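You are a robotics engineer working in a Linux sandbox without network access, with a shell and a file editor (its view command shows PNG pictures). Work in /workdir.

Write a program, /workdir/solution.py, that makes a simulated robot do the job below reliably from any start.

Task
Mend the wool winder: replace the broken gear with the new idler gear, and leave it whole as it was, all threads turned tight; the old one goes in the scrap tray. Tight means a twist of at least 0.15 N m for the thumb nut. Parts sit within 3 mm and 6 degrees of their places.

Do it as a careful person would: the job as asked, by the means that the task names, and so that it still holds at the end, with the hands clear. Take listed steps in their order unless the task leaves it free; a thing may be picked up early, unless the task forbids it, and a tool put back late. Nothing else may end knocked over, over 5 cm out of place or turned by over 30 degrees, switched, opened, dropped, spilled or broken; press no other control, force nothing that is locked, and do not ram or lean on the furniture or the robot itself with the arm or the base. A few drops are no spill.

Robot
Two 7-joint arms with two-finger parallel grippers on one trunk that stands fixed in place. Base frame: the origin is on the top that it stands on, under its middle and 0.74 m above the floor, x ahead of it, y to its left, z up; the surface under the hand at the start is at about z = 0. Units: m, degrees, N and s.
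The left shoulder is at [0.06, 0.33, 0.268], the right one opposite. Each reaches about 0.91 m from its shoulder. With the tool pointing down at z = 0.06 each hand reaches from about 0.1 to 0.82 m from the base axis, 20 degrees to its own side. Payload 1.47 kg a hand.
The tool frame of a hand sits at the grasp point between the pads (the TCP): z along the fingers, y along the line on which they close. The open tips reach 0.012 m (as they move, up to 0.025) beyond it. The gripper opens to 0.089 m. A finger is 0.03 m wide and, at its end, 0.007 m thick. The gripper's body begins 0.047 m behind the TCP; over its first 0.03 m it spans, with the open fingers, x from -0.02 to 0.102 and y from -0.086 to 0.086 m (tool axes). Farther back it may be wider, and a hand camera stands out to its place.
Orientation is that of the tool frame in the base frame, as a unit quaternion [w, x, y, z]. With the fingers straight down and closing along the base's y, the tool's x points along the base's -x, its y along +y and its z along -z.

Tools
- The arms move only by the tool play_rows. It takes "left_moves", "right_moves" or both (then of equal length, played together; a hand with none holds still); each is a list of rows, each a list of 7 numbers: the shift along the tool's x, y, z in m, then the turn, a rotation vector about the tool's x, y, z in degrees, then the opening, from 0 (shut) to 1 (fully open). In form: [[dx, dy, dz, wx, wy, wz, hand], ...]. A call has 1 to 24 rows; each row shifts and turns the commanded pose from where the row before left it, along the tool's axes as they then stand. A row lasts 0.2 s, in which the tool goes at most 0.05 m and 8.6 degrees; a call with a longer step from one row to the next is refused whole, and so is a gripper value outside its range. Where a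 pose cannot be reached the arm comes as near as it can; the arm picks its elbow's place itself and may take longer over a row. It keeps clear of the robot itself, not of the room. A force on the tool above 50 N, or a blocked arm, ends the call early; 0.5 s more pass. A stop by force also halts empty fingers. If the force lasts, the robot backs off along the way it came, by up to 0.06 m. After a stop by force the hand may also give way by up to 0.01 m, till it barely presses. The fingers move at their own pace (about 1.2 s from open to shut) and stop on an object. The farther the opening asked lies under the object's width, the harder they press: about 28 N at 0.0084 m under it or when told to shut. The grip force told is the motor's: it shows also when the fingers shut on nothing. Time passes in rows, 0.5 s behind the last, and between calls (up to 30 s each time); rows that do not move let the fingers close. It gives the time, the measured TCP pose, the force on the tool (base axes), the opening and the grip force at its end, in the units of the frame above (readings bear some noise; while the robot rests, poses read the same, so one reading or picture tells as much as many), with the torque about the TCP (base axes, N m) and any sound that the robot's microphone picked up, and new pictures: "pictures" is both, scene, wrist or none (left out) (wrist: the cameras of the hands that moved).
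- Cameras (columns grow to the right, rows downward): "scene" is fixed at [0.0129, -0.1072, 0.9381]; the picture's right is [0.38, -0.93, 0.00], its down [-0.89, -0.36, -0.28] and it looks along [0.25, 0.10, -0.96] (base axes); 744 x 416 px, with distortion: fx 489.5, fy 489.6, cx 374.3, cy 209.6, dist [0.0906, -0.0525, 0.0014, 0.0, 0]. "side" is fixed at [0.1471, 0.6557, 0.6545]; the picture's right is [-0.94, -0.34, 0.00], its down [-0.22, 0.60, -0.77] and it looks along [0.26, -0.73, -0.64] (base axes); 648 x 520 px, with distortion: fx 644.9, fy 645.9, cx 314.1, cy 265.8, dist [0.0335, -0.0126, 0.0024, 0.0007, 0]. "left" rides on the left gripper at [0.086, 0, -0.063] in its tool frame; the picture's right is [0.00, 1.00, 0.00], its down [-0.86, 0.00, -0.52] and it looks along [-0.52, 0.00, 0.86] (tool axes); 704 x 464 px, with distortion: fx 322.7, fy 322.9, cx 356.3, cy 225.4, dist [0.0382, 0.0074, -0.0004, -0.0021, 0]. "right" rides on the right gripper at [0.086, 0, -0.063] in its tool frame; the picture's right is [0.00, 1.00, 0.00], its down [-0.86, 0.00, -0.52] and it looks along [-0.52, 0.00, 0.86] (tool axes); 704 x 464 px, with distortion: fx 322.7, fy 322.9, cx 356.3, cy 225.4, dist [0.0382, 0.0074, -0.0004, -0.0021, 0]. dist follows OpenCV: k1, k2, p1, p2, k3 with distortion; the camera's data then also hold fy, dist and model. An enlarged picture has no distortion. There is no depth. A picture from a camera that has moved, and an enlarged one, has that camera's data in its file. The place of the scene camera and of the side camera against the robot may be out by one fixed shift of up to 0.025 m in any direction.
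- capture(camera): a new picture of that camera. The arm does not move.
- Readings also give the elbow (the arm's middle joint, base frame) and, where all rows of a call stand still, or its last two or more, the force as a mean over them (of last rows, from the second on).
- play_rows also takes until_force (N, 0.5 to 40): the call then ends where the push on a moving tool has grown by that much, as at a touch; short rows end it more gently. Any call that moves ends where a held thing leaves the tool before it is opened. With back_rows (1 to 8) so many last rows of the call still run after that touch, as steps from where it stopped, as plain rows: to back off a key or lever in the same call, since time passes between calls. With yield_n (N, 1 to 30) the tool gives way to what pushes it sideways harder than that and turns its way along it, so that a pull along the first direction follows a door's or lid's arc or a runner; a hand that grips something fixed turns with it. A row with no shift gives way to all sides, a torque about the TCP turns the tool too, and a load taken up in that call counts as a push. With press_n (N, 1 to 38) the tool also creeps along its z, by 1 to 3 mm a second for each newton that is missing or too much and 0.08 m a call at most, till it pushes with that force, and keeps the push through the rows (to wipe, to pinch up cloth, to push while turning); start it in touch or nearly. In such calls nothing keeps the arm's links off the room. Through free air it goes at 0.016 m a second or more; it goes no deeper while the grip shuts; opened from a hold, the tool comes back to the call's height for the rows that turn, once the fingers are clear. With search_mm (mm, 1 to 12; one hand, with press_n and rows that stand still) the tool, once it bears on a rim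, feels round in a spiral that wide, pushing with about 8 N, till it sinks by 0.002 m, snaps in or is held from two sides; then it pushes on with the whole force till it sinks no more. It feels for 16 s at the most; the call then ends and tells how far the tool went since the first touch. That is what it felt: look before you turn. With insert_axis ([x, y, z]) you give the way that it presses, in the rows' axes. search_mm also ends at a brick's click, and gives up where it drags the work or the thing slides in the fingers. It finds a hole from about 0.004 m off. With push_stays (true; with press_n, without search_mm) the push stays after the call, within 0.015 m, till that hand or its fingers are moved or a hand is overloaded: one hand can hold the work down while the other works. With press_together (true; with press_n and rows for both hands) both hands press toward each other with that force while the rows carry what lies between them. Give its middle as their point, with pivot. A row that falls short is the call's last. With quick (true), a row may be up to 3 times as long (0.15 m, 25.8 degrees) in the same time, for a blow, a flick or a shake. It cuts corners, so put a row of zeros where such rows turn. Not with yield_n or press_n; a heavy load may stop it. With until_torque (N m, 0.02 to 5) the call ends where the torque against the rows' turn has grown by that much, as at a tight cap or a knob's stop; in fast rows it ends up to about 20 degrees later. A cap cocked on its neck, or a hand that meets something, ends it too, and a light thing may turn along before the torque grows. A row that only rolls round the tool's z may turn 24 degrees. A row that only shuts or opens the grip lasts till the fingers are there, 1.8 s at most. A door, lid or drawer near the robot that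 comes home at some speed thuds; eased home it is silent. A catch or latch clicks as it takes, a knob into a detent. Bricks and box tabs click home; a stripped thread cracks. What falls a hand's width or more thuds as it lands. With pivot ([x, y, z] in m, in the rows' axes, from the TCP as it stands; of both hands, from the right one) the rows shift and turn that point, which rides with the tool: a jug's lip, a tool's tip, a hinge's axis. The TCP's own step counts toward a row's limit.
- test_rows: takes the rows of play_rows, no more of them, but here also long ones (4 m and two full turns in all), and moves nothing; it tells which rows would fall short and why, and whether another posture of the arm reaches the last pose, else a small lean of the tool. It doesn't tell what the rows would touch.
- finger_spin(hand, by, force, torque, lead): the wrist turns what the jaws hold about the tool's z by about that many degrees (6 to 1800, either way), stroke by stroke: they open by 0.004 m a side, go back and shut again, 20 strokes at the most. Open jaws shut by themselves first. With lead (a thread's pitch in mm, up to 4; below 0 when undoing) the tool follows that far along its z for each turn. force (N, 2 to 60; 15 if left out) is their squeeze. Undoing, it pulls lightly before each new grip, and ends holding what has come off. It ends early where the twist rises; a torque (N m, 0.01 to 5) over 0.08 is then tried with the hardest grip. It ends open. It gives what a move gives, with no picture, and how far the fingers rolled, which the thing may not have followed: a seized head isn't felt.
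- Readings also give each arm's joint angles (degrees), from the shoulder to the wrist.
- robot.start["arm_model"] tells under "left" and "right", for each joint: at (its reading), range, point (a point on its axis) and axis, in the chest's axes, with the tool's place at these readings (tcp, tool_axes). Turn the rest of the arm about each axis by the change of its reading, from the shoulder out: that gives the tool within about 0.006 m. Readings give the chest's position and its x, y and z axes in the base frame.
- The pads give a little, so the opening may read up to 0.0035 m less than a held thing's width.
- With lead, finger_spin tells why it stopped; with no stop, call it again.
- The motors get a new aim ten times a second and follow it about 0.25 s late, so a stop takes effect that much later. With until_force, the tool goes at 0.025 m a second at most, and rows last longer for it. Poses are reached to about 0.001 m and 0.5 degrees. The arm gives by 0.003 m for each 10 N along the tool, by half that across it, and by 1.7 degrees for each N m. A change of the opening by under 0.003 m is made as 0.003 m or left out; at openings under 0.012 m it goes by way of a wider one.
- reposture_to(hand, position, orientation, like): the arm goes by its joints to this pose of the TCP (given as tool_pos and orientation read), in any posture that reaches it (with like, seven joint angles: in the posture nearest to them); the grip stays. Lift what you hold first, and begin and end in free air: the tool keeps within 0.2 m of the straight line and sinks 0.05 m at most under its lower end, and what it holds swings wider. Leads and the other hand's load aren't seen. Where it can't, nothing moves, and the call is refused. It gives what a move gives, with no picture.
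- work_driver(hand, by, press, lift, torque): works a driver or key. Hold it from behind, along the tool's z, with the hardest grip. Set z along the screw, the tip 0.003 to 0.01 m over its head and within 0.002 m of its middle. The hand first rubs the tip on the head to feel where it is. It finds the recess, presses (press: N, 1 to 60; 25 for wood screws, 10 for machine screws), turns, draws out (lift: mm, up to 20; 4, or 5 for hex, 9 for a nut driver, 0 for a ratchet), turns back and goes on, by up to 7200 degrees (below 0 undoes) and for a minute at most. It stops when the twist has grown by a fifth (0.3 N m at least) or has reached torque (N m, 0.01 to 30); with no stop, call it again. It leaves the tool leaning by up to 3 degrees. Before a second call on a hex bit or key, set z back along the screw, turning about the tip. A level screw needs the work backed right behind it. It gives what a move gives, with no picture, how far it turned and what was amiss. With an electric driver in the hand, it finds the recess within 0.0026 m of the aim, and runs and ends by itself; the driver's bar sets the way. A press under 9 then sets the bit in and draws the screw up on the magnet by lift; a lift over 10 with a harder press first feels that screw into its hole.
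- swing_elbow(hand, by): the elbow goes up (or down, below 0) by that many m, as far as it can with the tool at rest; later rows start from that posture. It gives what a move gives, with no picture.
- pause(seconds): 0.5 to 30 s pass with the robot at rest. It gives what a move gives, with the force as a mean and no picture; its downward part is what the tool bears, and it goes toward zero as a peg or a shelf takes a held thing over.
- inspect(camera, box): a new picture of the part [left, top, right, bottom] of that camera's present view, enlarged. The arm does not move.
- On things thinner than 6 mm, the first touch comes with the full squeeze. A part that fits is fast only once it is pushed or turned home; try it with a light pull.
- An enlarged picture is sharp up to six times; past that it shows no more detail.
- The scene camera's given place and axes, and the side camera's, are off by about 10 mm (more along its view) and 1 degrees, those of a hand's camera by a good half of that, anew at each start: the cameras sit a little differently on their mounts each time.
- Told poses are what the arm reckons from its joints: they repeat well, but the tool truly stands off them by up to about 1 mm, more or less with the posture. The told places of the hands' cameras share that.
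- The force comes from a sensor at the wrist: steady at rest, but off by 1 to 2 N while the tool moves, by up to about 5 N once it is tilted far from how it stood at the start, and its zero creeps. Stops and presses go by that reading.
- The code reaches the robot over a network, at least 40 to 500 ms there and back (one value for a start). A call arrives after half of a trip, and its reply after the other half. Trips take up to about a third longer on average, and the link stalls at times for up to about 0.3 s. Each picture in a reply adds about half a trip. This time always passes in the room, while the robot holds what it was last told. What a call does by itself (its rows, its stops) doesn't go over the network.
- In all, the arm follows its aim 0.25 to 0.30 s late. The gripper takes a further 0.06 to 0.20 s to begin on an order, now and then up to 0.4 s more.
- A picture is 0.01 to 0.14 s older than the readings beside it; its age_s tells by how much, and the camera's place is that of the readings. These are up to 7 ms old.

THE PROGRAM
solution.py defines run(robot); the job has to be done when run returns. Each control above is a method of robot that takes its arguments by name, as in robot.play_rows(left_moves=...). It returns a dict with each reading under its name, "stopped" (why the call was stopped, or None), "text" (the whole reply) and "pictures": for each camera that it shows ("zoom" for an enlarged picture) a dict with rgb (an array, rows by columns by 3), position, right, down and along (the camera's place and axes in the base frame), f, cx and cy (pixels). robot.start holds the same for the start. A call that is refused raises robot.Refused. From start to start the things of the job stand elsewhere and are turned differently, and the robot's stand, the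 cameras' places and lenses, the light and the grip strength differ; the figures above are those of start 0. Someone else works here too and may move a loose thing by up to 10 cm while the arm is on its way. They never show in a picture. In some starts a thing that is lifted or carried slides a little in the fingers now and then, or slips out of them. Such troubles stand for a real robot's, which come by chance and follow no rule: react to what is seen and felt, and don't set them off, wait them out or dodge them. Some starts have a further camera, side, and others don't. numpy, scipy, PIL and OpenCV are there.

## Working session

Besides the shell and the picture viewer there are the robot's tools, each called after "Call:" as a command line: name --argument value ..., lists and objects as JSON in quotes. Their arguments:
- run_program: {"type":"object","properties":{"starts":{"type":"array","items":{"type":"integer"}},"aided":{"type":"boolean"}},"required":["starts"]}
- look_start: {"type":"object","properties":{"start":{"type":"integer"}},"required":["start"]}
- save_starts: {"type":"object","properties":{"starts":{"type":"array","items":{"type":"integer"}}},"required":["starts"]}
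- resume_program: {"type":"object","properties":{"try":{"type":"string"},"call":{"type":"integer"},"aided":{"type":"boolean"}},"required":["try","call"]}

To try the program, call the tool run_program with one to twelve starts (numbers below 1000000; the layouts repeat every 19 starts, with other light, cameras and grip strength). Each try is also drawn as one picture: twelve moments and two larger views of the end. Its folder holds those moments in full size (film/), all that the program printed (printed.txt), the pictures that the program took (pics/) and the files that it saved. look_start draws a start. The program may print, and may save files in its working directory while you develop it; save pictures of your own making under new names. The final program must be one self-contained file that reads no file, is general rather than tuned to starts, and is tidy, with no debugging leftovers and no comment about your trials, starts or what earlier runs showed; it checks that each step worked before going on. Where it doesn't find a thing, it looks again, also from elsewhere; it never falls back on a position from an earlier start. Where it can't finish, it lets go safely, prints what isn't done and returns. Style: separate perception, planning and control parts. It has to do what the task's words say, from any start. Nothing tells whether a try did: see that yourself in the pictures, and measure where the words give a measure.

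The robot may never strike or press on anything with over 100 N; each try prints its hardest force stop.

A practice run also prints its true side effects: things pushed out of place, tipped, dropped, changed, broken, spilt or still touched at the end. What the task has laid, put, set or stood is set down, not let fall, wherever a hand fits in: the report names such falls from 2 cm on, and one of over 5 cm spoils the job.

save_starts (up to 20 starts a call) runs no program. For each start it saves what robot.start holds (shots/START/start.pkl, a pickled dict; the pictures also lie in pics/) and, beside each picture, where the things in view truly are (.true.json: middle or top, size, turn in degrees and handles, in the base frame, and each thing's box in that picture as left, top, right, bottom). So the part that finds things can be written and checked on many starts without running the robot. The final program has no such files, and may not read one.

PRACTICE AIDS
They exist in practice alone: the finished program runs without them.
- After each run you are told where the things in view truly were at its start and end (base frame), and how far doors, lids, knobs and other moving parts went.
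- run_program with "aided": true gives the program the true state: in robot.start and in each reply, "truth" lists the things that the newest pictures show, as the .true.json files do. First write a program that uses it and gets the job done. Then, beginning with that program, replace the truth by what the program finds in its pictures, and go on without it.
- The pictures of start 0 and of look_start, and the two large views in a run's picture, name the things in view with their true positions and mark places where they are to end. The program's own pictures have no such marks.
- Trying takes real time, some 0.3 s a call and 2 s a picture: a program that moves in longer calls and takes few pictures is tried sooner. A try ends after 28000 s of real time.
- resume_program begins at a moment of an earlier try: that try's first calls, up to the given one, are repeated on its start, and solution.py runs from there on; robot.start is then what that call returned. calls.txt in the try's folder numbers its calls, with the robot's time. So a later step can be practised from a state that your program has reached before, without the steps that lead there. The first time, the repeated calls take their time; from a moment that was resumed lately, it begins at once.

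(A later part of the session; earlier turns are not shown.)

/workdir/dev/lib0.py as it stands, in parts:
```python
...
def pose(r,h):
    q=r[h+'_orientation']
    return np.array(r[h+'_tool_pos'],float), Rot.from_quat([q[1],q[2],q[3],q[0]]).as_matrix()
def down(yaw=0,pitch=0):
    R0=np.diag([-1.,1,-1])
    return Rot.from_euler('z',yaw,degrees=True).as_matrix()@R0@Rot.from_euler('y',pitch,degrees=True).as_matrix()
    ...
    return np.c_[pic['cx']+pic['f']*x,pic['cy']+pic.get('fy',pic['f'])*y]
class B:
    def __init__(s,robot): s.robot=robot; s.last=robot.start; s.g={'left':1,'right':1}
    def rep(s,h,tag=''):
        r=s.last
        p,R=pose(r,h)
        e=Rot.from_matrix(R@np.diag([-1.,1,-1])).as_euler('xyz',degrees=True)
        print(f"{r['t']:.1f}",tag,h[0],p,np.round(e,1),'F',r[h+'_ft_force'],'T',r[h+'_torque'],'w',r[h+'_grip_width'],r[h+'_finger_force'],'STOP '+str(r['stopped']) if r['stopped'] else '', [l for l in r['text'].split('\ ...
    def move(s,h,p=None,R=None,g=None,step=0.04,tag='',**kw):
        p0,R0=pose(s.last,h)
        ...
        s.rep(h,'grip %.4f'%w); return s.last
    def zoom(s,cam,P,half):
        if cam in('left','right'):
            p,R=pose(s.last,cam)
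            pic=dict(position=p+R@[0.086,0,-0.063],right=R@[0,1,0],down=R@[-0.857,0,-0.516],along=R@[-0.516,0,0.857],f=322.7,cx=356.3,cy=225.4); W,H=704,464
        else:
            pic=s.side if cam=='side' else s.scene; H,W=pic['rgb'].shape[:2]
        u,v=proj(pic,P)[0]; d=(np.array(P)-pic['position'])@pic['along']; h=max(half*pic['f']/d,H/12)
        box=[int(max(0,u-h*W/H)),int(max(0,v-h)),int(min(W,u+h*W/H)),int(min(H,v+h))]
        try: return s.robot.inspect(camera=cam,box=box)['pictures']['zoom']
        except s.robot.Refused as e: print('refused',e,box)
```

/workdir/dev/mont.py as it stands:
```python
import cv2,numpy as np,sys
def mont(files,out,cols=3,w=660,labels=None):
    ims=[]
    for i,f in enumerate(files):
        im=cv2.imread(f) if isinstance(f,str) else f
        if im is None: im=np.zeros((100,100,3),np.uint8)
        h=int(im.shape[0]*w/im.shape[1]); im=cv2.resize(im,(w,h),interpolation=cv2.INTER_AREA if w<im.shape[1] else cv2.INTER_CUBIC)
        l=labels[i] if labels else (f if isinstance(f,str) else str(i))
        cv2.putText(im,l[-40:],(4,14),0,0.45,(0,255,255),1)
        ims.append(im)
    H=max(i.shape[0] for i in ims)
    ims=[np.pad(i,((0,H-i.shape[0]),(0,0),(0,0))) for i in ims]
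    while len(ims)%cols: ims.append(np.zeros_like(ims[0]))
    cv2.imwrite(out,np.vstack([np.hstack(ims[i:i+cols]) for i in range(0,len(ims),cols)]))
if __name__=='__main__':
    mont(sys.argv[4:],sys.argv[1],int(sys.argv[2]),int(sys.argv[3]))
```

View /workdir/dev/m.png

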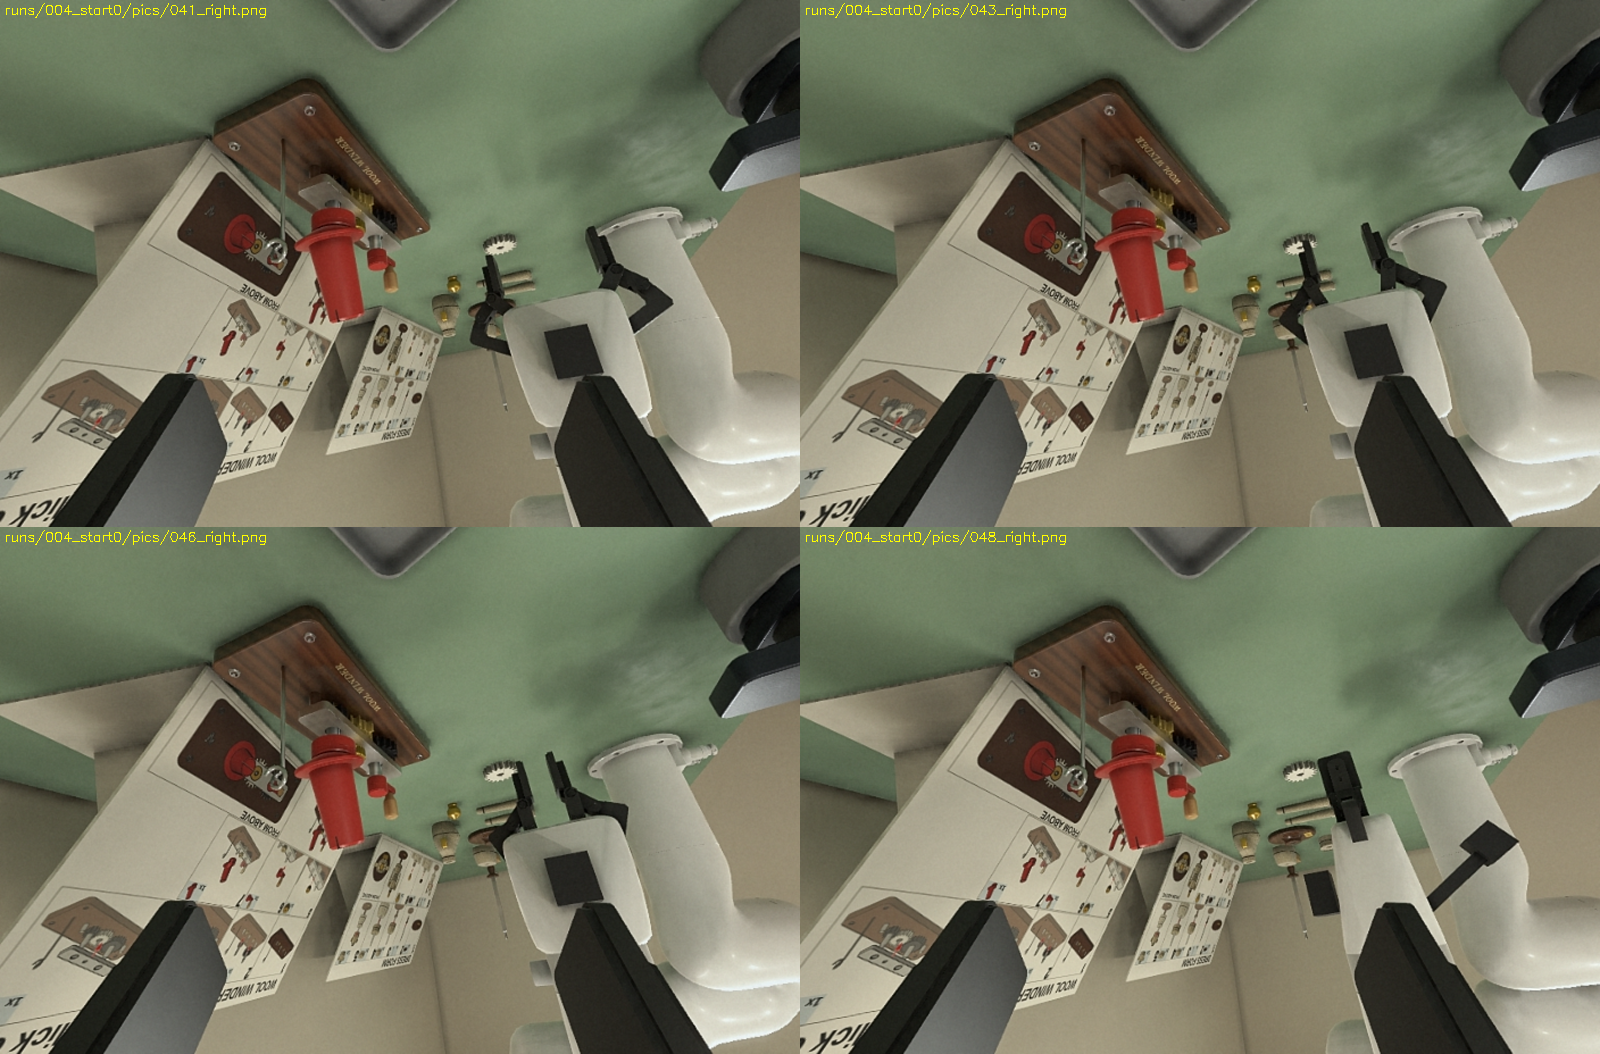

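```bash
cd /workdir; python3 - <<'E'
s=open('dev/lib0.py').read()
a=s.index('class B:'); b=s.index('    def zoom')
s=s[:a]+'''def tip(w): return float(np.interp(w,[0,0.022,0.032,0.05,0.07,0.0888],[0.0242,0.0249,0.0248,0.0228,0.0183,0.0123]))
class B:
    def __init__(s,robot):
        s.robot=robot; s.last=robot.start; s.g={h:min(1,robot.start[h+'_grip_width']/0.0888) if robot.start[h+'_finger_force']<5 else 0 for h in('left','right')}
        s.cmd={h:pose(s.last,h) for h in s.g}; s.n=0
        if 'side' in robot.start['pictures']: s.side=robot.start['pictures']['side']; s.scene=robot.start['pictures']['scene']
    def rep(s,h,tag=''):
        r=s.last
        p,R=pose(r,h)
        e=Rot.from_matrix(R@np.diag([-1.,1,-1])).as_euler('xyz',degrees=True)
        ex=[l[:230] for l in r['text'].split('\\n') if not l.startswith(('t:','left_','right_','chest','left joints','right joints'))]
        ex=[l if 'changed by as much' not in l else 'TOUCH' for l in ex]
        print(f"{r['t']:.1f}",tag,h[0],np.round(p*1000,1),np.round(e,1),'F',r[h+'_ft_force'],'T',r[h+'_torque'],'w',r[h+'_grip_width'],r[h+'_finger_force'],*ex)
    def move(s,h,p=None,R=None,g=None,step=0.04,tag='',still=0,quiet=False,**kw):
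        p0,R0=s.cmd[h]
        if p is None: p=p0
        p=np.array(p,float)
        if R is None: R=R0
        if g is not None: s.g[h]=g
        g=s.g[h]
        rv=Rot.from_matrix(R0.T@R).as_rotvec()
        n=int(max(1,np.ceil(np.linalg.norm(p-p0)/step-1e-6),np.ceil(np.degrees(np.linalg.norm(rv))/8)))
        rows=[];Rk=R0
        for k in range(n):
            rows.append(list(map(float,[*(Rk.T@(p-p0)/n),*np.degrees(rv/n),g])))
            Rk=Rk@Rot.from_rotvec(rv/n).as_matrix()
        rows+=[[0,0,0,0,0,0,g]]*still
        for i in range(0,len(rows),24):
            s.last=s.robot.play_rows(**{h+'_moves':rows[i:i+24]},**kw)
            if s.last['stopped']: break
        s.cmd[h]=(p,R)
        if s.last['stopped'] and np.linalg.norm(p-p0)>0:
            d=(p-p0)/np.linalg.norm(p-p0); s.cmd[h]=(p0+d*(d@(pose(s.last,h)[0]-p0)),R)
        if 'press_n' in kw or 'yield_n' in kw or 'out of reach' in s.last['text']: s.cmd[h]=pose(s.last,h)
        if not quiet: s.rep(h,tag+' ->'+str(np.round(p*1000,1)))
        return s.last
    def rel(s,h,d,**kw):
        return s.move(h,s.cmd[h][0]+np.array(d),**kw)
    def grip(s,h,w):
        s.g[h]=float(np.clip(w/0.0888,0,1))
        s.last=s.robot.play_rows(**{h+'_moves':[[0,0,0,0,0,0,s.g[h]]]})
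        s.rep(h,'grip %.4f'%w); return s.last
    def call(s,h,name,**kw):
        s.last=getattr(s.robot,name)(**kw); s.rep(h,name); s.cmd[h]=pose(s.last,h); return s.last
    def truth(s,*names):
        r=s.robot.capture(camera='side')
        for t in r.get('truth',[]):
            if t['name'] in names: print('   TRUE',t['name'],t['centre'],t['yaw'],t['tilt'],t['foot_top_z'])
'''+s[b:]
open('dev/lib0.py','w').write(s)
E
cat > solution.py <<'E'
import sys; sys.path.insert(0,'/workdir/dev')
from lib0 import *
def run(robot):
    b=B(robot); h='right'
    X,Y=0.365,-0.003
    b.move('left',[0.3,0.35,0.35],down(),1,quiet=True)
    b.move(h,[X,Y-0.03,0.2],down(-90),0.7)
    for k in range(4): b.rel(h,[0.0003,0,0])
    for k in range(3): b.rel(h,[-0.0004,0,0])
    b.rel(h,[0,0.02,0]);b.rel(h,[0,-0.02,0]);b.rel(h,[0,0,0.02]);b.rel(h,[0,0,-0.02],still=3)
    robot.capture(camera=h)
    b.move(h,[X,Y-0.033,0.125])
    b.grip(h,0)
    robot.capture(camera=h)
    for k in range(8): b.rel(h,[0,0,0.0015])
    b.rel(h,[0,0,0.02])
    b.truth('winding cone','spindle gear'); robot.capture(camera=h)
    b.move(h,[0.24,-0.07,0.16])
    b.move(h,[0.24,-0.07,0.085])
    b.rel(h,[0,0,-0.03],until_force=3,step=0.002)
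    b.grip(h,0.06)
    b.rel(h,[0,0,0.1])
    b.truth('winding cone')
    b.grip(h,0.04)
    b.move(h,[X,Y+0.048,0.18])
    b.move(h,[X,Y+0.048,0.084])
    b.grip(h,0)
    robot.capture(camera=h)
    for k in range(8): b.rel(h,[0,0,0.0015])
    b.rel(h,[0,0,0.02])
    b.truth('crank','drive gear'); robot.capture(camera=h)
    b.move(h,[0.24,0.13,0.12])
    b.move(h,[0.24,0.13,0.04])
    b.rel(h,[0,0,-0.03],until_force=3,step=0.002)
    b.grip(h,0.04)
    b.rel(h,[0,0,0.1])
    b.truth('crank','winding cone')
E
```

```text
(no output)
```

Call:
run_program --starts '[0]' --aided true

```text
start 0: the program ran to its end; ended at 70 s after 56 calls; force stops 0; side effects: none; picture: runs/005_start0/film.png
truly, at the start (base frame, m): drive gear middle [0.365, 0.045, 0.043], turned -90.0 degrees; spindle gear middle [0.365, -0.039, 0.042], turned -90.0 degrees; idler gear middle [0.249, 0.238, 0.006], turned 18.0 degrees; bridge plate middle [0.365, 0.009, 0.036], turned -90.0 degrees; thumb nut middle [0.365, -0.003, 0.048], turned -90.0 degrees; crank middle [0.365, 0.059, 0.077], turned -90.0 degrees; winding cone middle [0.365, -0.043, 0.104], turned -90.0 degrees; broken gear middle [0.365, -0.003, 0.024], turned -90.0 degrees; dish top [0.225, -0.19, 0.004], turned -75.0 degrees; wool winder leaflet middle [0.567, 0.053, 0.133], turned -104.0 degrees; finial middle [0.355, 0.34, 0.015], turned -180.0 degrees; scrap tray middle [0.225, -0.19, 0.009], turned -75.0 degrees; padded arm middle [0.272, 0.404, 0.007], turned -93.0 degrees; bust section middle [0.408, 0.45, 0.04], turned -100.0 degrees
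truly, at the end (base frame, m): drive gear middle [0.365, 0.045, 0.043], turned -90.0 degrees; spindle gear middle [0.365, -0.039, 0.042], turned -90.0 degrees; idler gear middle [0.249, 0.238, 0.006], turned 18.0 degrees; bridge plate middle [0.365, 0.009, 0.036], turned -90.0 degrees; thumb nut middle [0.365, -0.003, 0.048], turned -90.0 degrees; crank middle [0.241, 0.145, 0.019], turned -90.0 degrees; winding cone middle [0.24, -0.077, 0.048], turned -90.0 degrees; broken gear middle [0.365, -0.003, 0.024], turned -90.0 degrees; finial middle [0.355, 0.34, 0.015], turned -180.0 degrees; padded arm middle [0.272, 0.404, 0.007], turned -93.0 degrees; wool winder leaflet middle [0.567, 0.053, 0.133], turned -104.0 degrees; scrap tray middle [0.225, -0.19, 0.009], turned -75.0 degrees; bust section middle [0.408, 0.45, 0.04], turned -100.0 degrees; padded arm middle [0.273, 0.484, 0.007], turned -86.0 degrees; dress form foot middle [0.335, 0.6, 0.013], turned -90.0 degrees
[-0.03, 0.06, 0.0] w 0.0601 0.1
   TRUE winding cone [0.24, -0.077, 0.048] -90.0 0 [0.0, 0.096]
44.1 grip 0.0400 r [240.3 -70.6 168.7] [  0.   -0.2 -90. ] F [0.3, -0.1, 0.0] T [0.01, 0.04, 0.0] w 0.04 0.1
46.0  ->[365.  45. 180.] r [366.2  44.7 179.2] [ -0.2  -0.2 -90.1] F [-0.3, 0.1, -0.3] T [-0.01, -0.05, 0.0] w 0.04 0.0
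47.5  ->[365.  45.  84.] r [365.6  45.1  84. ] [  0.   -0.2 -90. ] F [0.4, 0.1, 0.1] T [-0.01, 0.05, -0.01] w 0.04 0.1
49.4 grip 0.0000 r [365.5  44.2  83.5] [  0.   -0.2 -90. ] F [-0.1, -0.1, 0.1] T [0.02, -0.02, 0.0] w 0.022 28.6
51.0  ->[365.   45.   85.5] r [365.4  44.   84.3] [  0.   -0.2 -90. ] F [0.0, 0.1, -0.8] T [-0.03, -0.01, 0.0] w 0.022 27.6
52.2  ->[365.  45.  87.] r [365.3  43.9  84.8] [  0.2   0.  -90. ] F [0.5, 0.7, -4.9] T [0.05, -0.08, -0.01] w 0.022 28.4
53.4  ->[365.   45.   88.5] r [365.4  44.4  88.2] [  0.   0. -90.] F [-0.1, -0.2, -0.3] T [0.01, -0.01, 0.01] w 0.022 28.2 heard: pop
54.5  ->[365.  45.  90.] r [365.4  44.3  89.3] [  0.   -0.2 -90. ] F [0.0, -0.1, -0.2] T [-0.01, 0.02, 0.0] w 0.022 27.8
55.6  ->[365.   45.   91.5] r [365.4  44.4  91.1] [  0.   -0.2 -90. ] F [-0.1, -0.3, 0.0] T [0.02, 0.01, 0.0] w 0.022 28.2
56.6  ->[365.  45.  93.] r [365.5  44.4  92.2] [  0.   -0.2 -90. ] F [0.1, -0.1, -0.4] T [0.01, 0.02, -0.01] w 0.022 27.9
57.7  ->[365.   45.   94.5] r [365.3  44.3  94.1] [  0.   -0.2 -90. ] F [0.1, -0.1, -0.4] T [0.02, 0.02, 0.0] w 0.022 27.8
58.8  ->[365.  45.  96.] r [365.2  44.4  95.5] [  0.   -0.2 -90. ] F [-0.2, -0.4, -0.1] T [0.05, -0.02, 0.01] w 0.022 27.2
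59.9  ->[365.  45. 116.] r [365.4  44.  115.5] [  0.   -0.2 -90. ] F [0.1, 0.1, -0.5] T [-0.01, 0.02, 0.0] w 0.022 27.7
   TRUE drive gear [0.365, 0.045, 0.043] -90.0 0 [0.018, 0.068]
   TRUE crank [0.366, 0.059, 0.109] -90.0 1 [0.09, 0.128]
62.6  ->[240. 130. 120.] r [241.3 129.9 118.9] [  0.   -0.2 -90.2] F [0.1, 0.1, -0.3] T [-0.01, 0.0, 0.0] w 0.022 28.1
63.9  ->[240. 130.  40.] r [240.7 130.5  40. ] [  0.   0. -90.] F [0.1, 0.0, -0.1] T [0.0, 0.01, 0.01] w 0.022 28.1
66.6  ->[240. 130.  10.] r [241.1 130.1  25.5] [  0.   -0.2 -90. ] F [0.2, 0.0, 0.6] T [-0.03, 0.02, 0.0] w 0.022 27.6 TOUCH
68.1 grip 0.0400 r [241.1 130.2  25.4] [  0.   -0.2 -90. ] F [0.1, 0.2, 0.0] T [-0.03, 0.01, 0.01] w 0.04 0.0
69.6  ->[240.  130.  125.5] r [240.3 129.7 125.5] [  0.   0. -90.] F [0.2, 0.3, -0.5] T [-0.06, 0.04, 0.0] w 0.04 0.1
   TRUE crank [0.241, 0.145, 0.019] -90.0 0 [0.0, 0.038]
   TRUE winding cone [0.24, -0.077, 0.048] -90.0 0 [0.0, 0.096]
```

```bash
cd /workdir; d=$(ls -d runs/* | tail -1); head -42 $d/printed.txt | cut -c1-300 ; wc -l $d/calls.txt; python3 dev/mont.py dev/m.png 3 600 $(ls $d/pics/*right.png | tail -5) $(ls $d/pics/*side.png | tail -1)
```

```text
5.4  ->[365. -33. 200.] r [364.7 -33.5 200.2] [  0.1  -0.2 -90.2] F [0.1, 0.0, 0.2] T [-0.01, 0.01, 0.0] w 0.062 0.1
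6.5  ->[365.3 -33.  200. ] r [365.7 -33.3 200.2] [  0.2  -0.2 -90. ] F [0.1, -0.1, 0.2] T [0.01, 0.0, 0.01] w 0.062 0.2
7.7  ->[365.6 -33.  200. ] r [365.6 -33.3 200.1] [  0.2  -0.2 -90. ] F [0.0, 0.0, 0.2] T [0.0, 0.0, 0.01] w 0.062 0.0
8.8  ->[365.9 -33.  200. ] r [365.6 -33.3 200.1] [  0.2  -0.2 -90. ] F [-0.1, -0.1, 0.2] T [0.0, -0.01, 0.01] w 0.062 0.1
10.0  ->[366.2 -33.  200. ] r [366.7 -33.  200.2] [  0.2  -0.2 -90. ] F [-0.1, 0.0, 0.1] T [-0.01, -0.02, -0.01] w 0.062 0.1
11.1  ->[365.8 -33.  200. ] r [365.3 -33.1 199.8] [  0.2  -0.2 -90. ] F [-0.1, 0.0, 0.1] T [-0.01, -0.02, 0.0] w 0.062 0.1
12.2  ->[365.4 -33.  200. ] r [365.5 -33.1 199.9] [  0.2  -0.2 -90. ] F [0.0, 0.0, 0.1] T [-0.01, 0.0, -0.01] w 0.062 0.0
13.3  ->[365. -33. 200.] r [365.4 -33.1 199.9] [  0.2  -0.2 -90. ] F [-0.1, -0.1, 0.0] T [0.01, -0.02, 0.0] w 0.062 0.1
14.3  ->[365. -13. 200.] r [364.6 -13.3 199.9] [  0.1  -0.2 -90. ] F [0.2, 0.0, 0.0] T [0.02, 0.02, -0.01] w 0.062 0.0
15.4  ->[365. -33. 200.] r [364.7 -33.2 199.8] [  0.2  -0.1 -90. ] F [0.0, 0.0, 0.0] T [0.0, 0.0, 0.0] w 0.062 0.1
16.5  ->[365. -33. 220.] r [364.9 -32.9 220.5] [  0.2   0.  -90. ] F [-0.4, 0.0, 0.4] T [0.01, -0.06, 0.0] w 0.062 0.0
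18.2  ->[365. -33. 200.] r [364.9 -33.5 200.3] [ -0.1  -0.1 -90. ] F [-0.1, 0.0, 0.0] T [0.0, -0.02, 0.0] w 0.062 0.2
19.9  ->[365. -36. 125.] r [365.5 -36.3 126.2] [ -0.1  -0.2 -90. ] F [0.4, 0.6, 0.1] T [-0.08, 0.05, 0.0] w 0.062 0.1
22.2 grip 0.0000 r [365.3 -36.6 125.2] [  0.   -0.2 -90. ] F [-0.1, -0.1, 0.0] T [0.01, 0.0, 0.01] w 0.0351 26.9
23.8  ->[365.  -36.  126.5] r [365.1 -36.7 126.2] [ -0.1  -0.1 -90. ] F [0.1, -0.5, -0.9] T [0.06, 0.03, 0.0] w 0.0351 27.3
24.8  ->[365. -36. 128.] r [364.9 -36.9 126.7] [  0.1  -0.1 -90. ] F [0.3, 0.4, -4.8] T [0.05, -0.08, -0.02] w 0.0351 27.5
25.9  ->[365.  -36.  129.5] r [365.2 -36.5 130.2] [  0.   -0.2 -90. ] F [-0.1, -0.1, -0.4] T [0.0, -0.01, -0.01] w 0.0351 27.3 heard: pop
27.0  ->[365. -36. 131.] r [365.  -36.9 131.1] [  0.   -0.2 -90. ] F [-0.1, 0.0, -0.3] T [0.01, -0.01, 0.0] w 0.0351 27.2
28.1  ->[365.  -36.  132.5] r [364.8 -37.3 132.5] [  0.   -0.2 -90. ] F [0.1, 0.0, -0.4] T [0.0, 0.01, -0.01] w 0.0351 26.9
29.2  ->[365. -36. 134.] r [364.8 -36.9 133.8] [  0.   -0.2 -90. ] F [0.1, 0.1, -0.1] T [-0.01, 0.01, 0.0] w 0.0351 27.0
30.3  ->[365.  -36.  135.5] r [365.4 -36.6 135.7] [  0.   -0.2 -90. ] F [-0.1, 0.0, -0.3] T [0.01, -0.02, 0.0] w 0.0351 27.1
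31.3  ->[365. -36. 137.] r [365.4 -36.8 137.5] [  0.   -0.2 -90. ] F [0.0, -0.1, -0.5] T [0.01, 0.0, 0.0] w 0.0351 26.8
32.4  ->[365. -36. 157.] r [365. -37. 157.] [  0.   -0.2 -90. ] F [-0.2, -0.2, -0.6] T [0.03, -0.03, 0.0] w 0.0351 27.2
   TRUE spindle gear [0.365, -0.039, 0.042] -90.0 0 [0.018, 0.066]
   TRUE winding cone [0.365, -0.043, 0.137] -90.0 0 [0.088, 0.185]
35.0  ->[240. -70. 160.] r [240.2 -70.9 160.2] [  0.   -0.2 -90. ] F [-0.2, -0.2, -0.2] T [0.04, -0.02, 0.01] w 0.0351 27.4
36.3  ->[240. -70.  85.] r [240.7 -70.5  86.3] [  0.   -0.2 -90.2] F [0.2, -0.2, -0.6] T [0.03, 0.03, 0.0] w 0.0351 27.1
39.2  ->[240. -70.  55.] r [240.5 -70.8  69.3] [  0.   -0.2 -90. ] F [0.1, 0.0, 0.1] T [0.01, -0.02, 0.01] w 0.0351 27.7 TOUCH
40.7 grip 0.0600 r [240.5 -70.9  69.3] [  0.   -0.2 -90. ] F [0.1, 0.0, 0.1] T [0.0, 0.01, 0.01] w 0.0601 0.0
42.2  ->[240.  -70.  169.3] r [240.1 -70.8 168.8] [  0.2   0.  -90. ] F [0.5, 0.1, 0.1] T [-0.03, 0.06, 0.0] w 0.0601 0.1
   TRUE winding cone [0.24, -0.077, 0.048] -90.0 0 [0.0, 0.096]
44.1 grip 0.0400 r [240.3 -70.6 168.7] [  0.   -0.2 -90. ] F [0.3, -0.1, 0.0] T [0.01, 0.04, 0.0] w 0.04 0.1
46.0  ->[365.  45. 180.] r [366.2  44.7 179.2] [ -0.2  -0.2 -90.1] F [-0.3, 0.1, -0.3] T [-0.01, -0.05, 0.0] w 0.04 0.0
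47.5  ->[365.  45.  84.] r [365.6  45.1  84. ] [  0.   -0.2 -90. ] F [0.4, 0.1, 0.1] T [-0.01, 0.05, -0.01] w 0.04 0.1
49.4 grip 0.0000 r [365.5  44.2  83.5] [  0.   -0.2 -90. ] F [-0.1, -0.1, 0.1] T [0.02, -0.02, 0.0] w 0.022 28.6
51.0  ->[365.   45.   85.5] r [365.4  44.   84.3] [  0.   -0.2 -90. ] F [0.0, 0.1, -0.8] T [-0.03, -0.01, 0.0] w 0.022 27.6
52.2  ->[365.  45.  87.] r [365.3  43.9  84.8] [  0.2   0.  -90. ] F [0.5, 0.7, -4.9] T [0.05, -0.08, -0.01] w 0.022 28.4
53.4  ->[365.   45.   88.5] r [365.4  44.4  88.2] [  0.   0. -90.] F [-0.1, -0.2, -0.3] T [0.01, -0.01, 0.01] w 0.022 28.2 heard: pop
54.5  ->[365.  45.  90.] r [365.4  44.3  89.3] [  0.   -0.2 -90. ] F [0.0, -0.1, -0.2] T [-0.01, 0.02, 0.0] w 0.022 27.8
55.6  ->[365.   45.   91.5] r [365.4  44.4  91.1] [  0.   -0.2 -90. ] F [-0.1, -0.3, 0.0] T [0.02, 0.01, 0.0] w 0.022 28.2
56.6  ->[365.  45.  93.] r [365.5  44.4  92.2] [  0.   -0.2 -90. ] F [0.1, -0.1, -0.4] T [0.01, 0.02, -0.01] w 0.022 27.9
57.7  ->[365.   45.   94.5] r [365.3  44.3  94.1] [  0.   -0.2 -90. ] F [0.1, -0.1, -0.4] T [0.02, 0.02, 0.0] w 0.022 27.8
56 runs/005_start0/calls.txt
```

View /workdir/dev/m.png

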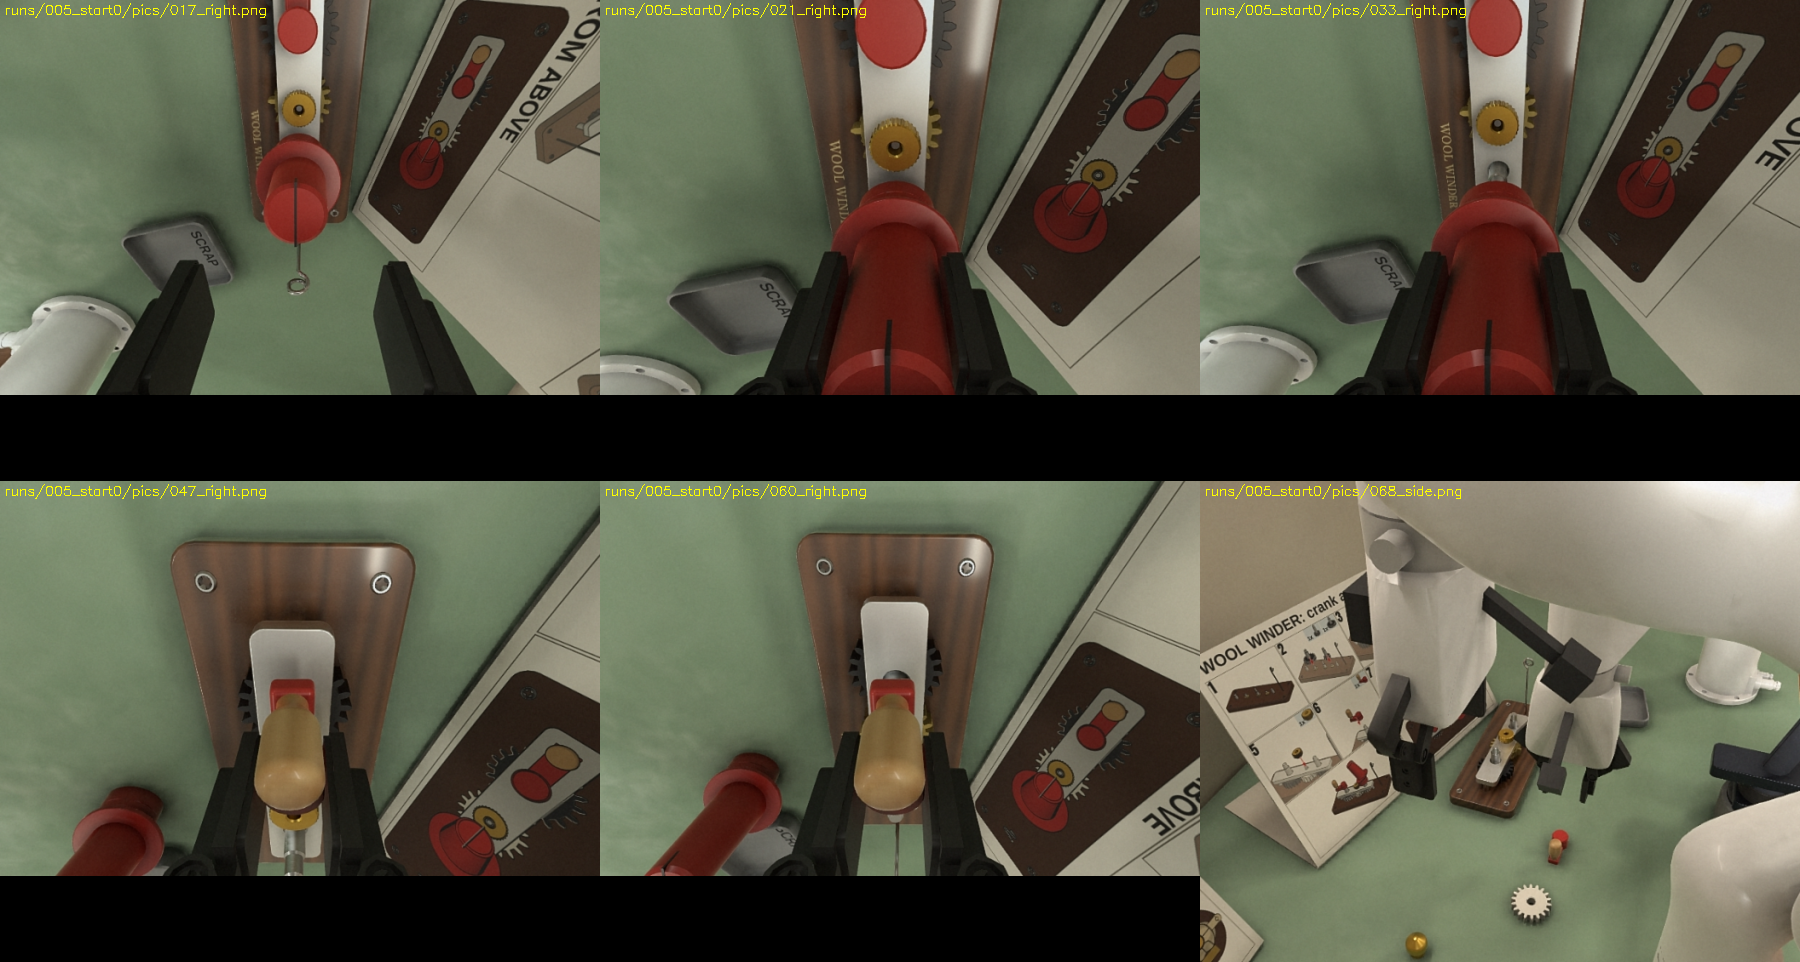

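```bash
cd /workdir; sed -i "s/if 'side' in robot.start\['pictures'\]: s.side.*/s.side=s.scene=None/" dev/lib0.py; cat > solution.py <<'E'
import sys; sys.path.insert(0,'/workdir/dev')
from lib0 import *
def run(robot):
    b=B(robot); h='right'
    X,Y=0.365,-0.003
    b.move(h,[X,Y,0.13],down(-90))
    b.zoom(h,[X,Y+0.01,0.04],0.07)
    b.move(h,[X,Y,0.068])
    b.grip(h,0.02)
    robot.capture(camera=h)
    r=b.call(h,'finger_spin',hand=h,by=-1800,force=20,torque=0.6,lead=-1.0); print(r['text'].split('\n')[-1], r['right_joint angles'])
    b.truth('thumb nut'); robot.capture(camera=h)
E
```

```text
(no output)
```

Call:
resume_program --try "005_start0" --call 56 --aided true

```text
start 0: the program ran to its end; ended at 153 s after 8 calls; force stops 0; side effects: none; picture: runs/006_start0/film.png
truly, at the start (base frame, m): drive gear middle [0.365, 0.045, 0.043], turned -90.0 degrees; spindle gear middle [0.365, -0.039, 0.042], turned -90.0 degrees; idler gear middle [0.249, 0.238, 0.006], turned 18.0 degrees; bridge plate middle [0.365, 0.009, 0.036], turned -90.0 degrees; thumb nut middle [0.365, -0.003, 0.048], turned -90.0 degrees; crank middle [0.365, 0.059, 0.077], turned -90.0 degrees; winding cone middle [0.365, -0.043, 0.104], turned -90.0 degrees; broken gear middle [0.365, -0.003, 0.024], turned -90.0 degrees; dish top [0.225, -0.19, 0.004], turned -75.0 degrees; wool winder leaflet middle [0.567, 0.053, 0.133], turned -104.0 degrees; finial middle [0.355, 0.34, 0.015], turned -180.0 degrees; scrap tray middle [0.225, -0.19, 0.009], turned -75.0 degrees; padded arm middle [0.272, 0.404, 0.007], turned -93.0 degrees; bust section middle [0.408, 0.45, 0.04], turned -100.0 degrees
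truly, at the end (base frame, m): drive gear middle [0.365, 0.045, 0.043], turned -97.0 degrees; spindle gear middle [0.365, -0.039, 0.042], turned -101.0 degrees; idler gear middle [0.249, 0.238, 0.006], turned 18.0 degrees; bridge plate middle [0.365, 0.008, 0.036], turned -91.0 degrees; thumb nut middle [0.365, -0.003, 0.049], turned 29.0 degrees; crank middle [0.241, 0.145, 0.019], turned -90.0 degrees; winding cone middle [0.24, -0.077, 0.048], turned -90.0 degrees; broken gear middle [0.365, -0.003, 0.024], turned -85.0 degrees; dish top [0.225, -0.19, 0.004], turned -75.0 degrees; wool winder leaflet middle [0.567, 0.053, 0.133], turned -104.0 degrees; scrap tray middle [0.225, -0.19, 0.009], turned -75.0 degrees; finial middle [0.355, 0.34, 0.015], turned -180.0 degrees; padded arm middle [0.272, 0.404, 0.007], turned -93.0 degrees; bust section middle [0.408, 0.45, 0.04], turned -100.0 degrees; padded arm middle [0.273, 0.484, 0.007], turned -86.0 degrees; dress form foot middle [0.335, 0.6, 0.013], turned -90.0 degrees
72.0  ->[365.  -3. 130.] r [365.3  -2.9 129.3] [ -0.2   0.  -90. ] F [0.3, -0.1, -0.4] T [0.0, 0.05, 0.01] w 0.04 0.0
73.7  ->[365.  -3.  68.] r [366.3  -2.6  67.4] [  0.   -0.2 -90.2] F [0.5, -0.1, 0.3] T [0.01, 0.06, 0.0] w 0.04 0.0
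75.5 grip 0.0200 r [364.7  -2.6  67.3] [ -0.2  -0.2 -89.9] F [-2.3, -1.1, 1.2] T [0.0, 0.05, -0.02] w 0.0239 17.9
151.9 finger_spin r [365.6  -3.   72.9] [ 0.5 -0.2 27.9] F [0.2, 0.2, 0.1] T [-0.01, 0.03, 0.01] w 0.0888 0.1 fingers rolled: -480.0 strokes: 5
strokes: 5 [11.7, 12.4, 34.9, 133.0, -11.1, 36.9, -153.0]
   TRUE thumb nut [0.365, -0.003, 0.049] 29.0 0 [0.042, 0.056]
```

```bash
cd /workdir; d=$(ls -d runs/* | tail -1); echo $d; cat $d/calls.txt | tail -9; python3 dev/mont.py dev/m.png 3 660 $(ls $d/pics/*zoom.png | tail -1) $(ls $d/pics/*right.png | tail -2)
```

```text
runs/006_start0
56 69.9 s capture
57 72.0 s play_rows
58 72.3 s inspect
59 73.7 s play_rows
60 75.5 s play_rows
61 75.8 s capture
62 151.9 s finger_spin
63 152.3 s capture
64 152.8 s capture
```

View /workdir/dev/m.png

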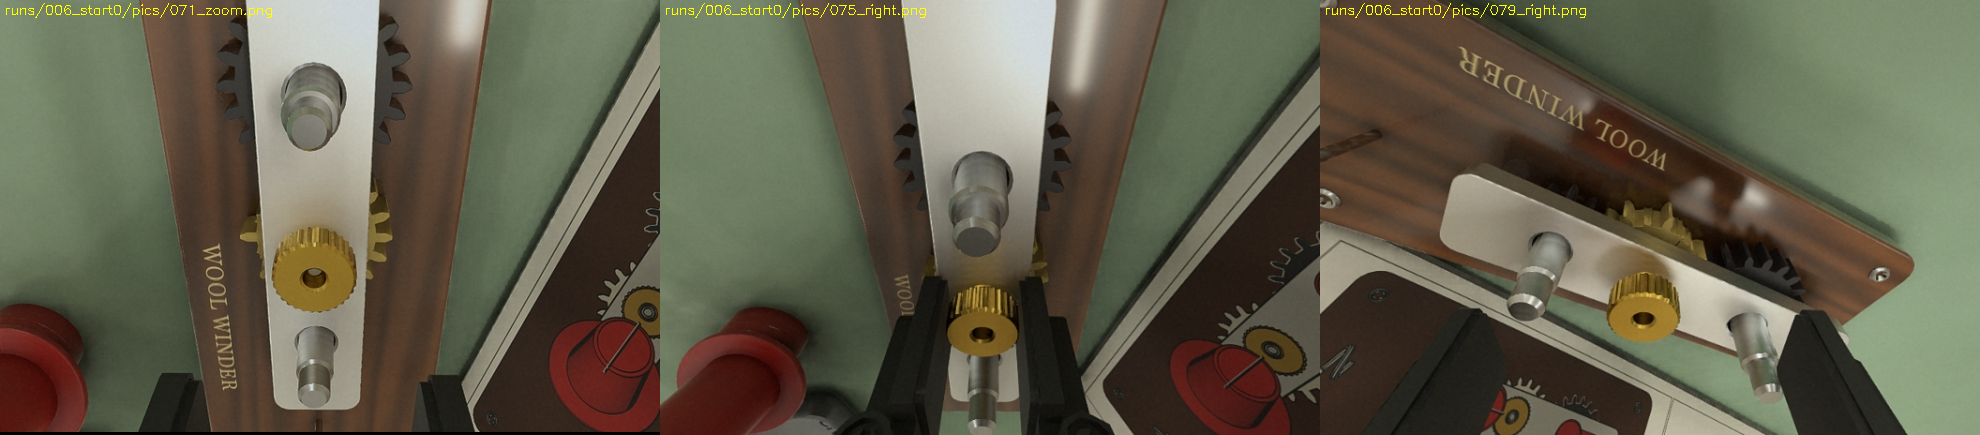

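```bash
cd /workdir; cat > solution.py <<'E'
import sys,time; sys.path.insert(0,'/workdir/dev')
from lib0 import *
def run(robot):
    b=B(robot); h='right'
    X,Y=0.365,-0.003
    t0=time.time()
    b.grip(h,0.0)
    for k in range(4):
        b.move(h,R=down(-90+2*(k+1)))
    b.move(h,R=down(-90+24))
    def rows(r,**kw):
        b.last=robot.play_rows(right_moves=r,**kw); return b.last
    G=0.028/0.0888
    rows([[0,0,-24/360*0.001,0,0,-24,0]]*4); b.rep(h,'turn')
    for k in range(30):
        rows([[0,0,0,0,0,0,G]]+[[0,0,0,0,0,24,G]]*5+[[0,0,0,0,0,0,G]]*2+[[0,0,0,0,0,0,0]]+[[0,0,-24/360*0.001,0,0,-24,0]]*5+[[0,0,-0.0015,0,0,0,0]])
        b.rep(h,'stroke %d'%k)
        if b.last['right_ft_force'][2]>-1.5 and k>1:
            rows([[0,0,-0.0015,0,0,0,0]]); b.rep(h,'pull')
            if b.last['right_ft_force'][2]>-1.5: break
            rows([[0,0,0.0015,0,0,0,0]])
        rows([[0,0,0.0015,0,0,0,0]])
    b.truth('thumb nut','drive gear','spindle gear','bridge plate')
    rows([[0,0,-0.01,0,0,0,0]]*3); b.rep(h)
    robot.capture(camera=h)
    print(time.time()-t0)
E
```

```text
(no output)
```

Call:
resume_program --try "006_start0" --call 61 --aided true

```text
start 0: the program ran to its end; ended at 203 s after 48 calls; force stops 0; side effects: ww nut is still touched; picture: runs/007_start0/film.png
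truly, at the start (base frame, m): drive gear middle [0.365, 0.045, 0.043], turned -90.0 degrees; spindle gear middle [0.365, -0.039, 0.042], turned -90.0 degrees; idler gear middle [0.249, 0.238, 0.006], turned 18.0 degrees; bridge plate middle [0.365, 0.009, 0.036], turned -90.0 degrees; thumb nut middle [0.365, -0.003, 0.048], turned -90.0 degrees; crank middle [0.365, 0.059, 0.077], turned -90.0 degrees; winding cone middle [0.365, -0.043, 0.104], turned -90.0 degrees; broken gear middle [0.365, -0.003, 0.024], turned -90.0 degrees; dish top [0.225, -0.19, 0.004], turned -75.0 degrees; wool winder leaflet middle [0.567, 0.053, 0.133], turned -104.0 degrees; finial middle [0.355, 0.34, 0.015], turned -180.0 degrees; scrap tray middle [0.225, -0.19, 0.009], turned -75.0 degrees; padded arm middle [0.272, 0.404, 0.007], turned -93.0 degrees; bust section middle [0.408, 0.45, 0.04], turned -100.0 degrees
truly, at the end (base frame, m): drive gear middle [0.365, 0.045, 0.043], turned -90.0 degrees; spindle gear middle [0.365, -0.039, 0.042], turned -90.0 degrees; idler gear middle [0.249, 0.238, 0.006], turned 18.0 degrees; bridge plate middle [0.365, 0.009, 0.036], turned -90.0 degrees; thumb nut middle [0.366, -0.002, 0.088], turned 29.0 degrees; crank middle [0.241, 0.145, 0.019], turned -90.0 degrees; winding cone middle [0.24, -0.077, 0.048], turned -90.0 degrees; broken gear middle [0.365, -0.003, 0.024], turned -90.0 degrees; dish top [0.225, -0.19, 0.004], turned -75.0 degrees; wool winder leaflet middle [0.567, 0.053, 0.133], turned -104.0 degrees; scrap tray middle [0.225, -0.19, 0.009], turned -75.0 degrees; finial middle [0.355, 0.34, 0.015], turned -180.0 degrees; padded arm middle [0.272, 0.404, 0.007], turned -93.0 degrees; bust section middle [0.408,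 0.45, 0.04], turned -100.0 degrees; padded arm middle [0.273, 0.484, 0.007], turned -86.0 degrees; dress form foot middle [0.335, 0.6, 0.013], turned -90.0 degrees
01] w 0.0239 28.1
96.5 stroke 1 r [363.8  -3.7  68.5] [ 0.1  0.1 29.5] F [-2.4, -0.8, -2.3] T [-0.02, 0.13, -0.01] w 0.0239 28.3
102.2 stroke 2 r [363.6  -3.8  69. ] [ 0.1  0.1 29.5] F [-3.2, 0.0, -2.3] T [-0.01, 0.14, -0.01] w 0.0239 27.8
108.5 stroke 3 r [363.8  -3.9  69.5] [ 0.1  0.1 29.5] F [-2.9, -1.0, -2.2] T [0.0, 0.1, -0.01] w 0.0239 27.7
114.4 stroke 4 r [363.8  -3.7  70.1] [ 0.1  0.2 29.7] F [-3.5, 0.1, -2.0] T [-0.08, 0.12, -0.01] w 0.0239 28.3
120.7 stroke 5 r [363.6  -3.7  70.8] [ 0.1 -0.  29.7] F [-2.8, -0.4, -2.5] T [-0.02, 0.12, -0.02] w 0.0239 28.3
126.8 stroke 6 r [363.7  -3.6  71.2] [ 0.3  0.1 29.7] F [-2.7, -0.5, -2.0] T [-0.06, 0.13, -0.01] w 0.0239 28.1
133.3 stroke 7 r [363.9  -3.7  71.7] [ 0.1  0.2 29.7] F [-2.7, -0.5, -2.1] T [-0.07, 0.14, -0.01] w 0.0239 27.5
139.7 stroke 8 r [364.1  -3.6  71.8] [ 0.1  0.1 29.7] F [-2.9, -0.6, -1.9] T [-0.06, 0.16, -0.02] w 0.0239 27.9
145.9 stroke 9 r [364.4  -3.7  72.6] [ 0.2 -0.1 29.5] F [-2.5, -0.5, -1.9] T [-0.07, 0.12, -0.01] w 0.0239 27.9
151.7 stroke 10 r [364.2  -3.8  72.8] [ 0.1 -0.  30. ] F [-3.5, -0.4, -2.0] T [-0.1, 0.12, -0.01] w 0.0239 27.7
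157.7 stroke 11 r [363.9  -3.6  73.4] [ 0.1 -0.  29.8] F [-2.9, -0.6, -1.9] T [-0.06, 0.12, 0.0] w 0.0239 27.6
163.8 stroke 12 r [364.   -3.6  73.5] [ 0.2 -0.1 29.8] F [-3.2, -0.4, -2.0] T [-0.05, 0.15, -0.01] w 0.0239 28.4
170.4 stroke 13 r [364.   -3.8  74.7] [ 0.3  0.1 29.8] F [-2.8, -0.4, -1.8] T [-0.06, 0.12, 0.0] w 0.0239 27.6
176.5 stroke 14 r [364.2  -3.6  75.4] [ 0.3  0.1 29.7] F [-3.5, -1.6, 0.5] T [-0.05, 0.15, 0.01] w 0.0239 28.3
177.6 pull r [364.2  -3.6  75.4] [ 0.3  0.1 29.7] F [-2.5, 0.1, -5.0] T [-0.02, 0.11, 0.0] w 0.0239 27.6
184.8 stroke 15 r [363.8  -3.8  75.6] [ 0.3  0.1 29.7] F [-2.9, -0.6, -1.9] T [-0.05, 0.15, -0.01] w 0.0239 27.6
191.0 stroke 16 r [363.9  -3.7  75.8] [ 0.2 -0.1 29.7] F [-2.7, -0.8, -1.7] T [-0.05, 0.15, 0.0] w 0.0239 27.6
198.0 stroke 17 r [364.1  -3.   77.2] [ 0.2 -0.3 29.8] F [0.0, -1.2, -0.3] T [-0.03, 0.06, 0.01] w 0.0239 27.8
199.1 pull r [364.4  -2.8  79.8] [ 0.2 -0.4 29.8] F [0.1, 0.0, -0.2] T [0.0, 0.02, 0.01] w 0.0239 28.0
   TRUE drive gear [0.365, 0.045, 0.043] -90.0 0 [0.018, 0.068]
   TRUE spindle gear [0.365, -0.039, 0.042] -90.0 0 [0.018, 0.066]
   TRUE bridge plate [0.365, 0.009, 0.036] -90.0 0 [0.032, 0.041]
   TRUE thumb nut [0.365, -0.003, 0.057] 29.0 1 [0.05, 0.064]
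201.8  r [365.5  -2.6 110.3] [ 0.2 -0.4 29.8] F [0.1, 0.0, -0.6] T [-0.01, 0.02, 0.01] w 0.0239 27.7
200.15362644195557
```

```bash
cd /workdir; d=$(ls -d runs/* | tail -1); echo $d; head -12 $d/printed.txt; cat $d/calls.txt | tail -1; python3 dev/mont.py dev/m.png 2 660  $(ls $d/pics/*right.png | tail -1) $(ls $d/pics/*side.png | tail -1)
```

```text
runs/007_start0
77.6 grip 0.0000 r [364.9  -2.7  67.2] [ -0.2  -0.3 -89.8] F [-2.6, -1.3, 1.2] T [0.01, -0.01, 0.02] w 0.0239 27.0
78.8  ->[364.9  -2.7  67.2] r [364.8  -2.8  67.3] [ -0.1   0.2 -88.4] F [-2.5, -1.6, 1.5] T [-0.06, 0.12, -0.01] w 0.0239 27.2
79.8  ->[364.9  -2.7  67.2] r [364.8  -2.9  67.3] [ -0.1   0.2 -86.4] F [-2.1, -1.6, 1.4] T [-0.07, 0.24, 0.0] w 0.0239 27.5
80.9  ->[364.9  -2.7  67.2] r [364.8  -2.9  67.3] [ -0.1   0.2 -84.3] F [-2.6, -2.0, 1.4] T [0.02, 0.01, -0.04] w 0.0239 27.2
82.0  ->[364.9  -2.7  67.2] r [364.7  -2.8  67.3] [  0.    0.2 -82.3] F [-2.8, -2.2, 1.4] T [0.03, -0.01, -0.04] w 0.0239 27.3
83.5  ->[364.9  -2.7  67.2] r [364.5  -2.8  67.3] [ -0.1   0.1 -66.2] F [-3.1, -1.8, 1.2] T [0.05, -0.02, -0.01] w 0.0239 27.4
85.3 turn r [363.9  -3.7  67.8] [ 0.1 -0.  29.7] F [-4.4, -3.1, 2.6] T [-0.07, 0.16, -0.02] w 0.0239 27.6
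90.2 stroke 0 r [363.9  -3.6  67.7] [-0.1  0.3 30.2] F [-2.4, -1.3, -2.7] T [0.04, 0.07, -0.01] w 0.0239 28.1
96.5 stroke 1 r [363.8  -3.7  68.5] [ 0.1  0.1 29.5] F [-2.4, -0.8, -2.3] T [-0.02, 0.13, -0.01] w 0.0239 28.3
102.2 stroke 2 r [363.6  -3.8  69. ] [ 0.1  0.1 29.5] F [-3.2, 0.0, -2.3] T [-0.01, 0.14, -0.01] w 0.0239 27.8
108.5 stroke 3 r [363.8  -3.9  69.5] [ 0.1  0.1 29.5] F [-2.9, -1.0, -2.2] T [0.0, 0.1, -0.01] w 0.0239 27.7
114.4 stroke 4 r [363.8  -3.7  70.1] [ 0.1  0.2 29.7] F [-3.5, 0.1, -2.0] T [-0.08, 0.12, -0.01] w 0.0239 28.3
109 202.2 s capture
```

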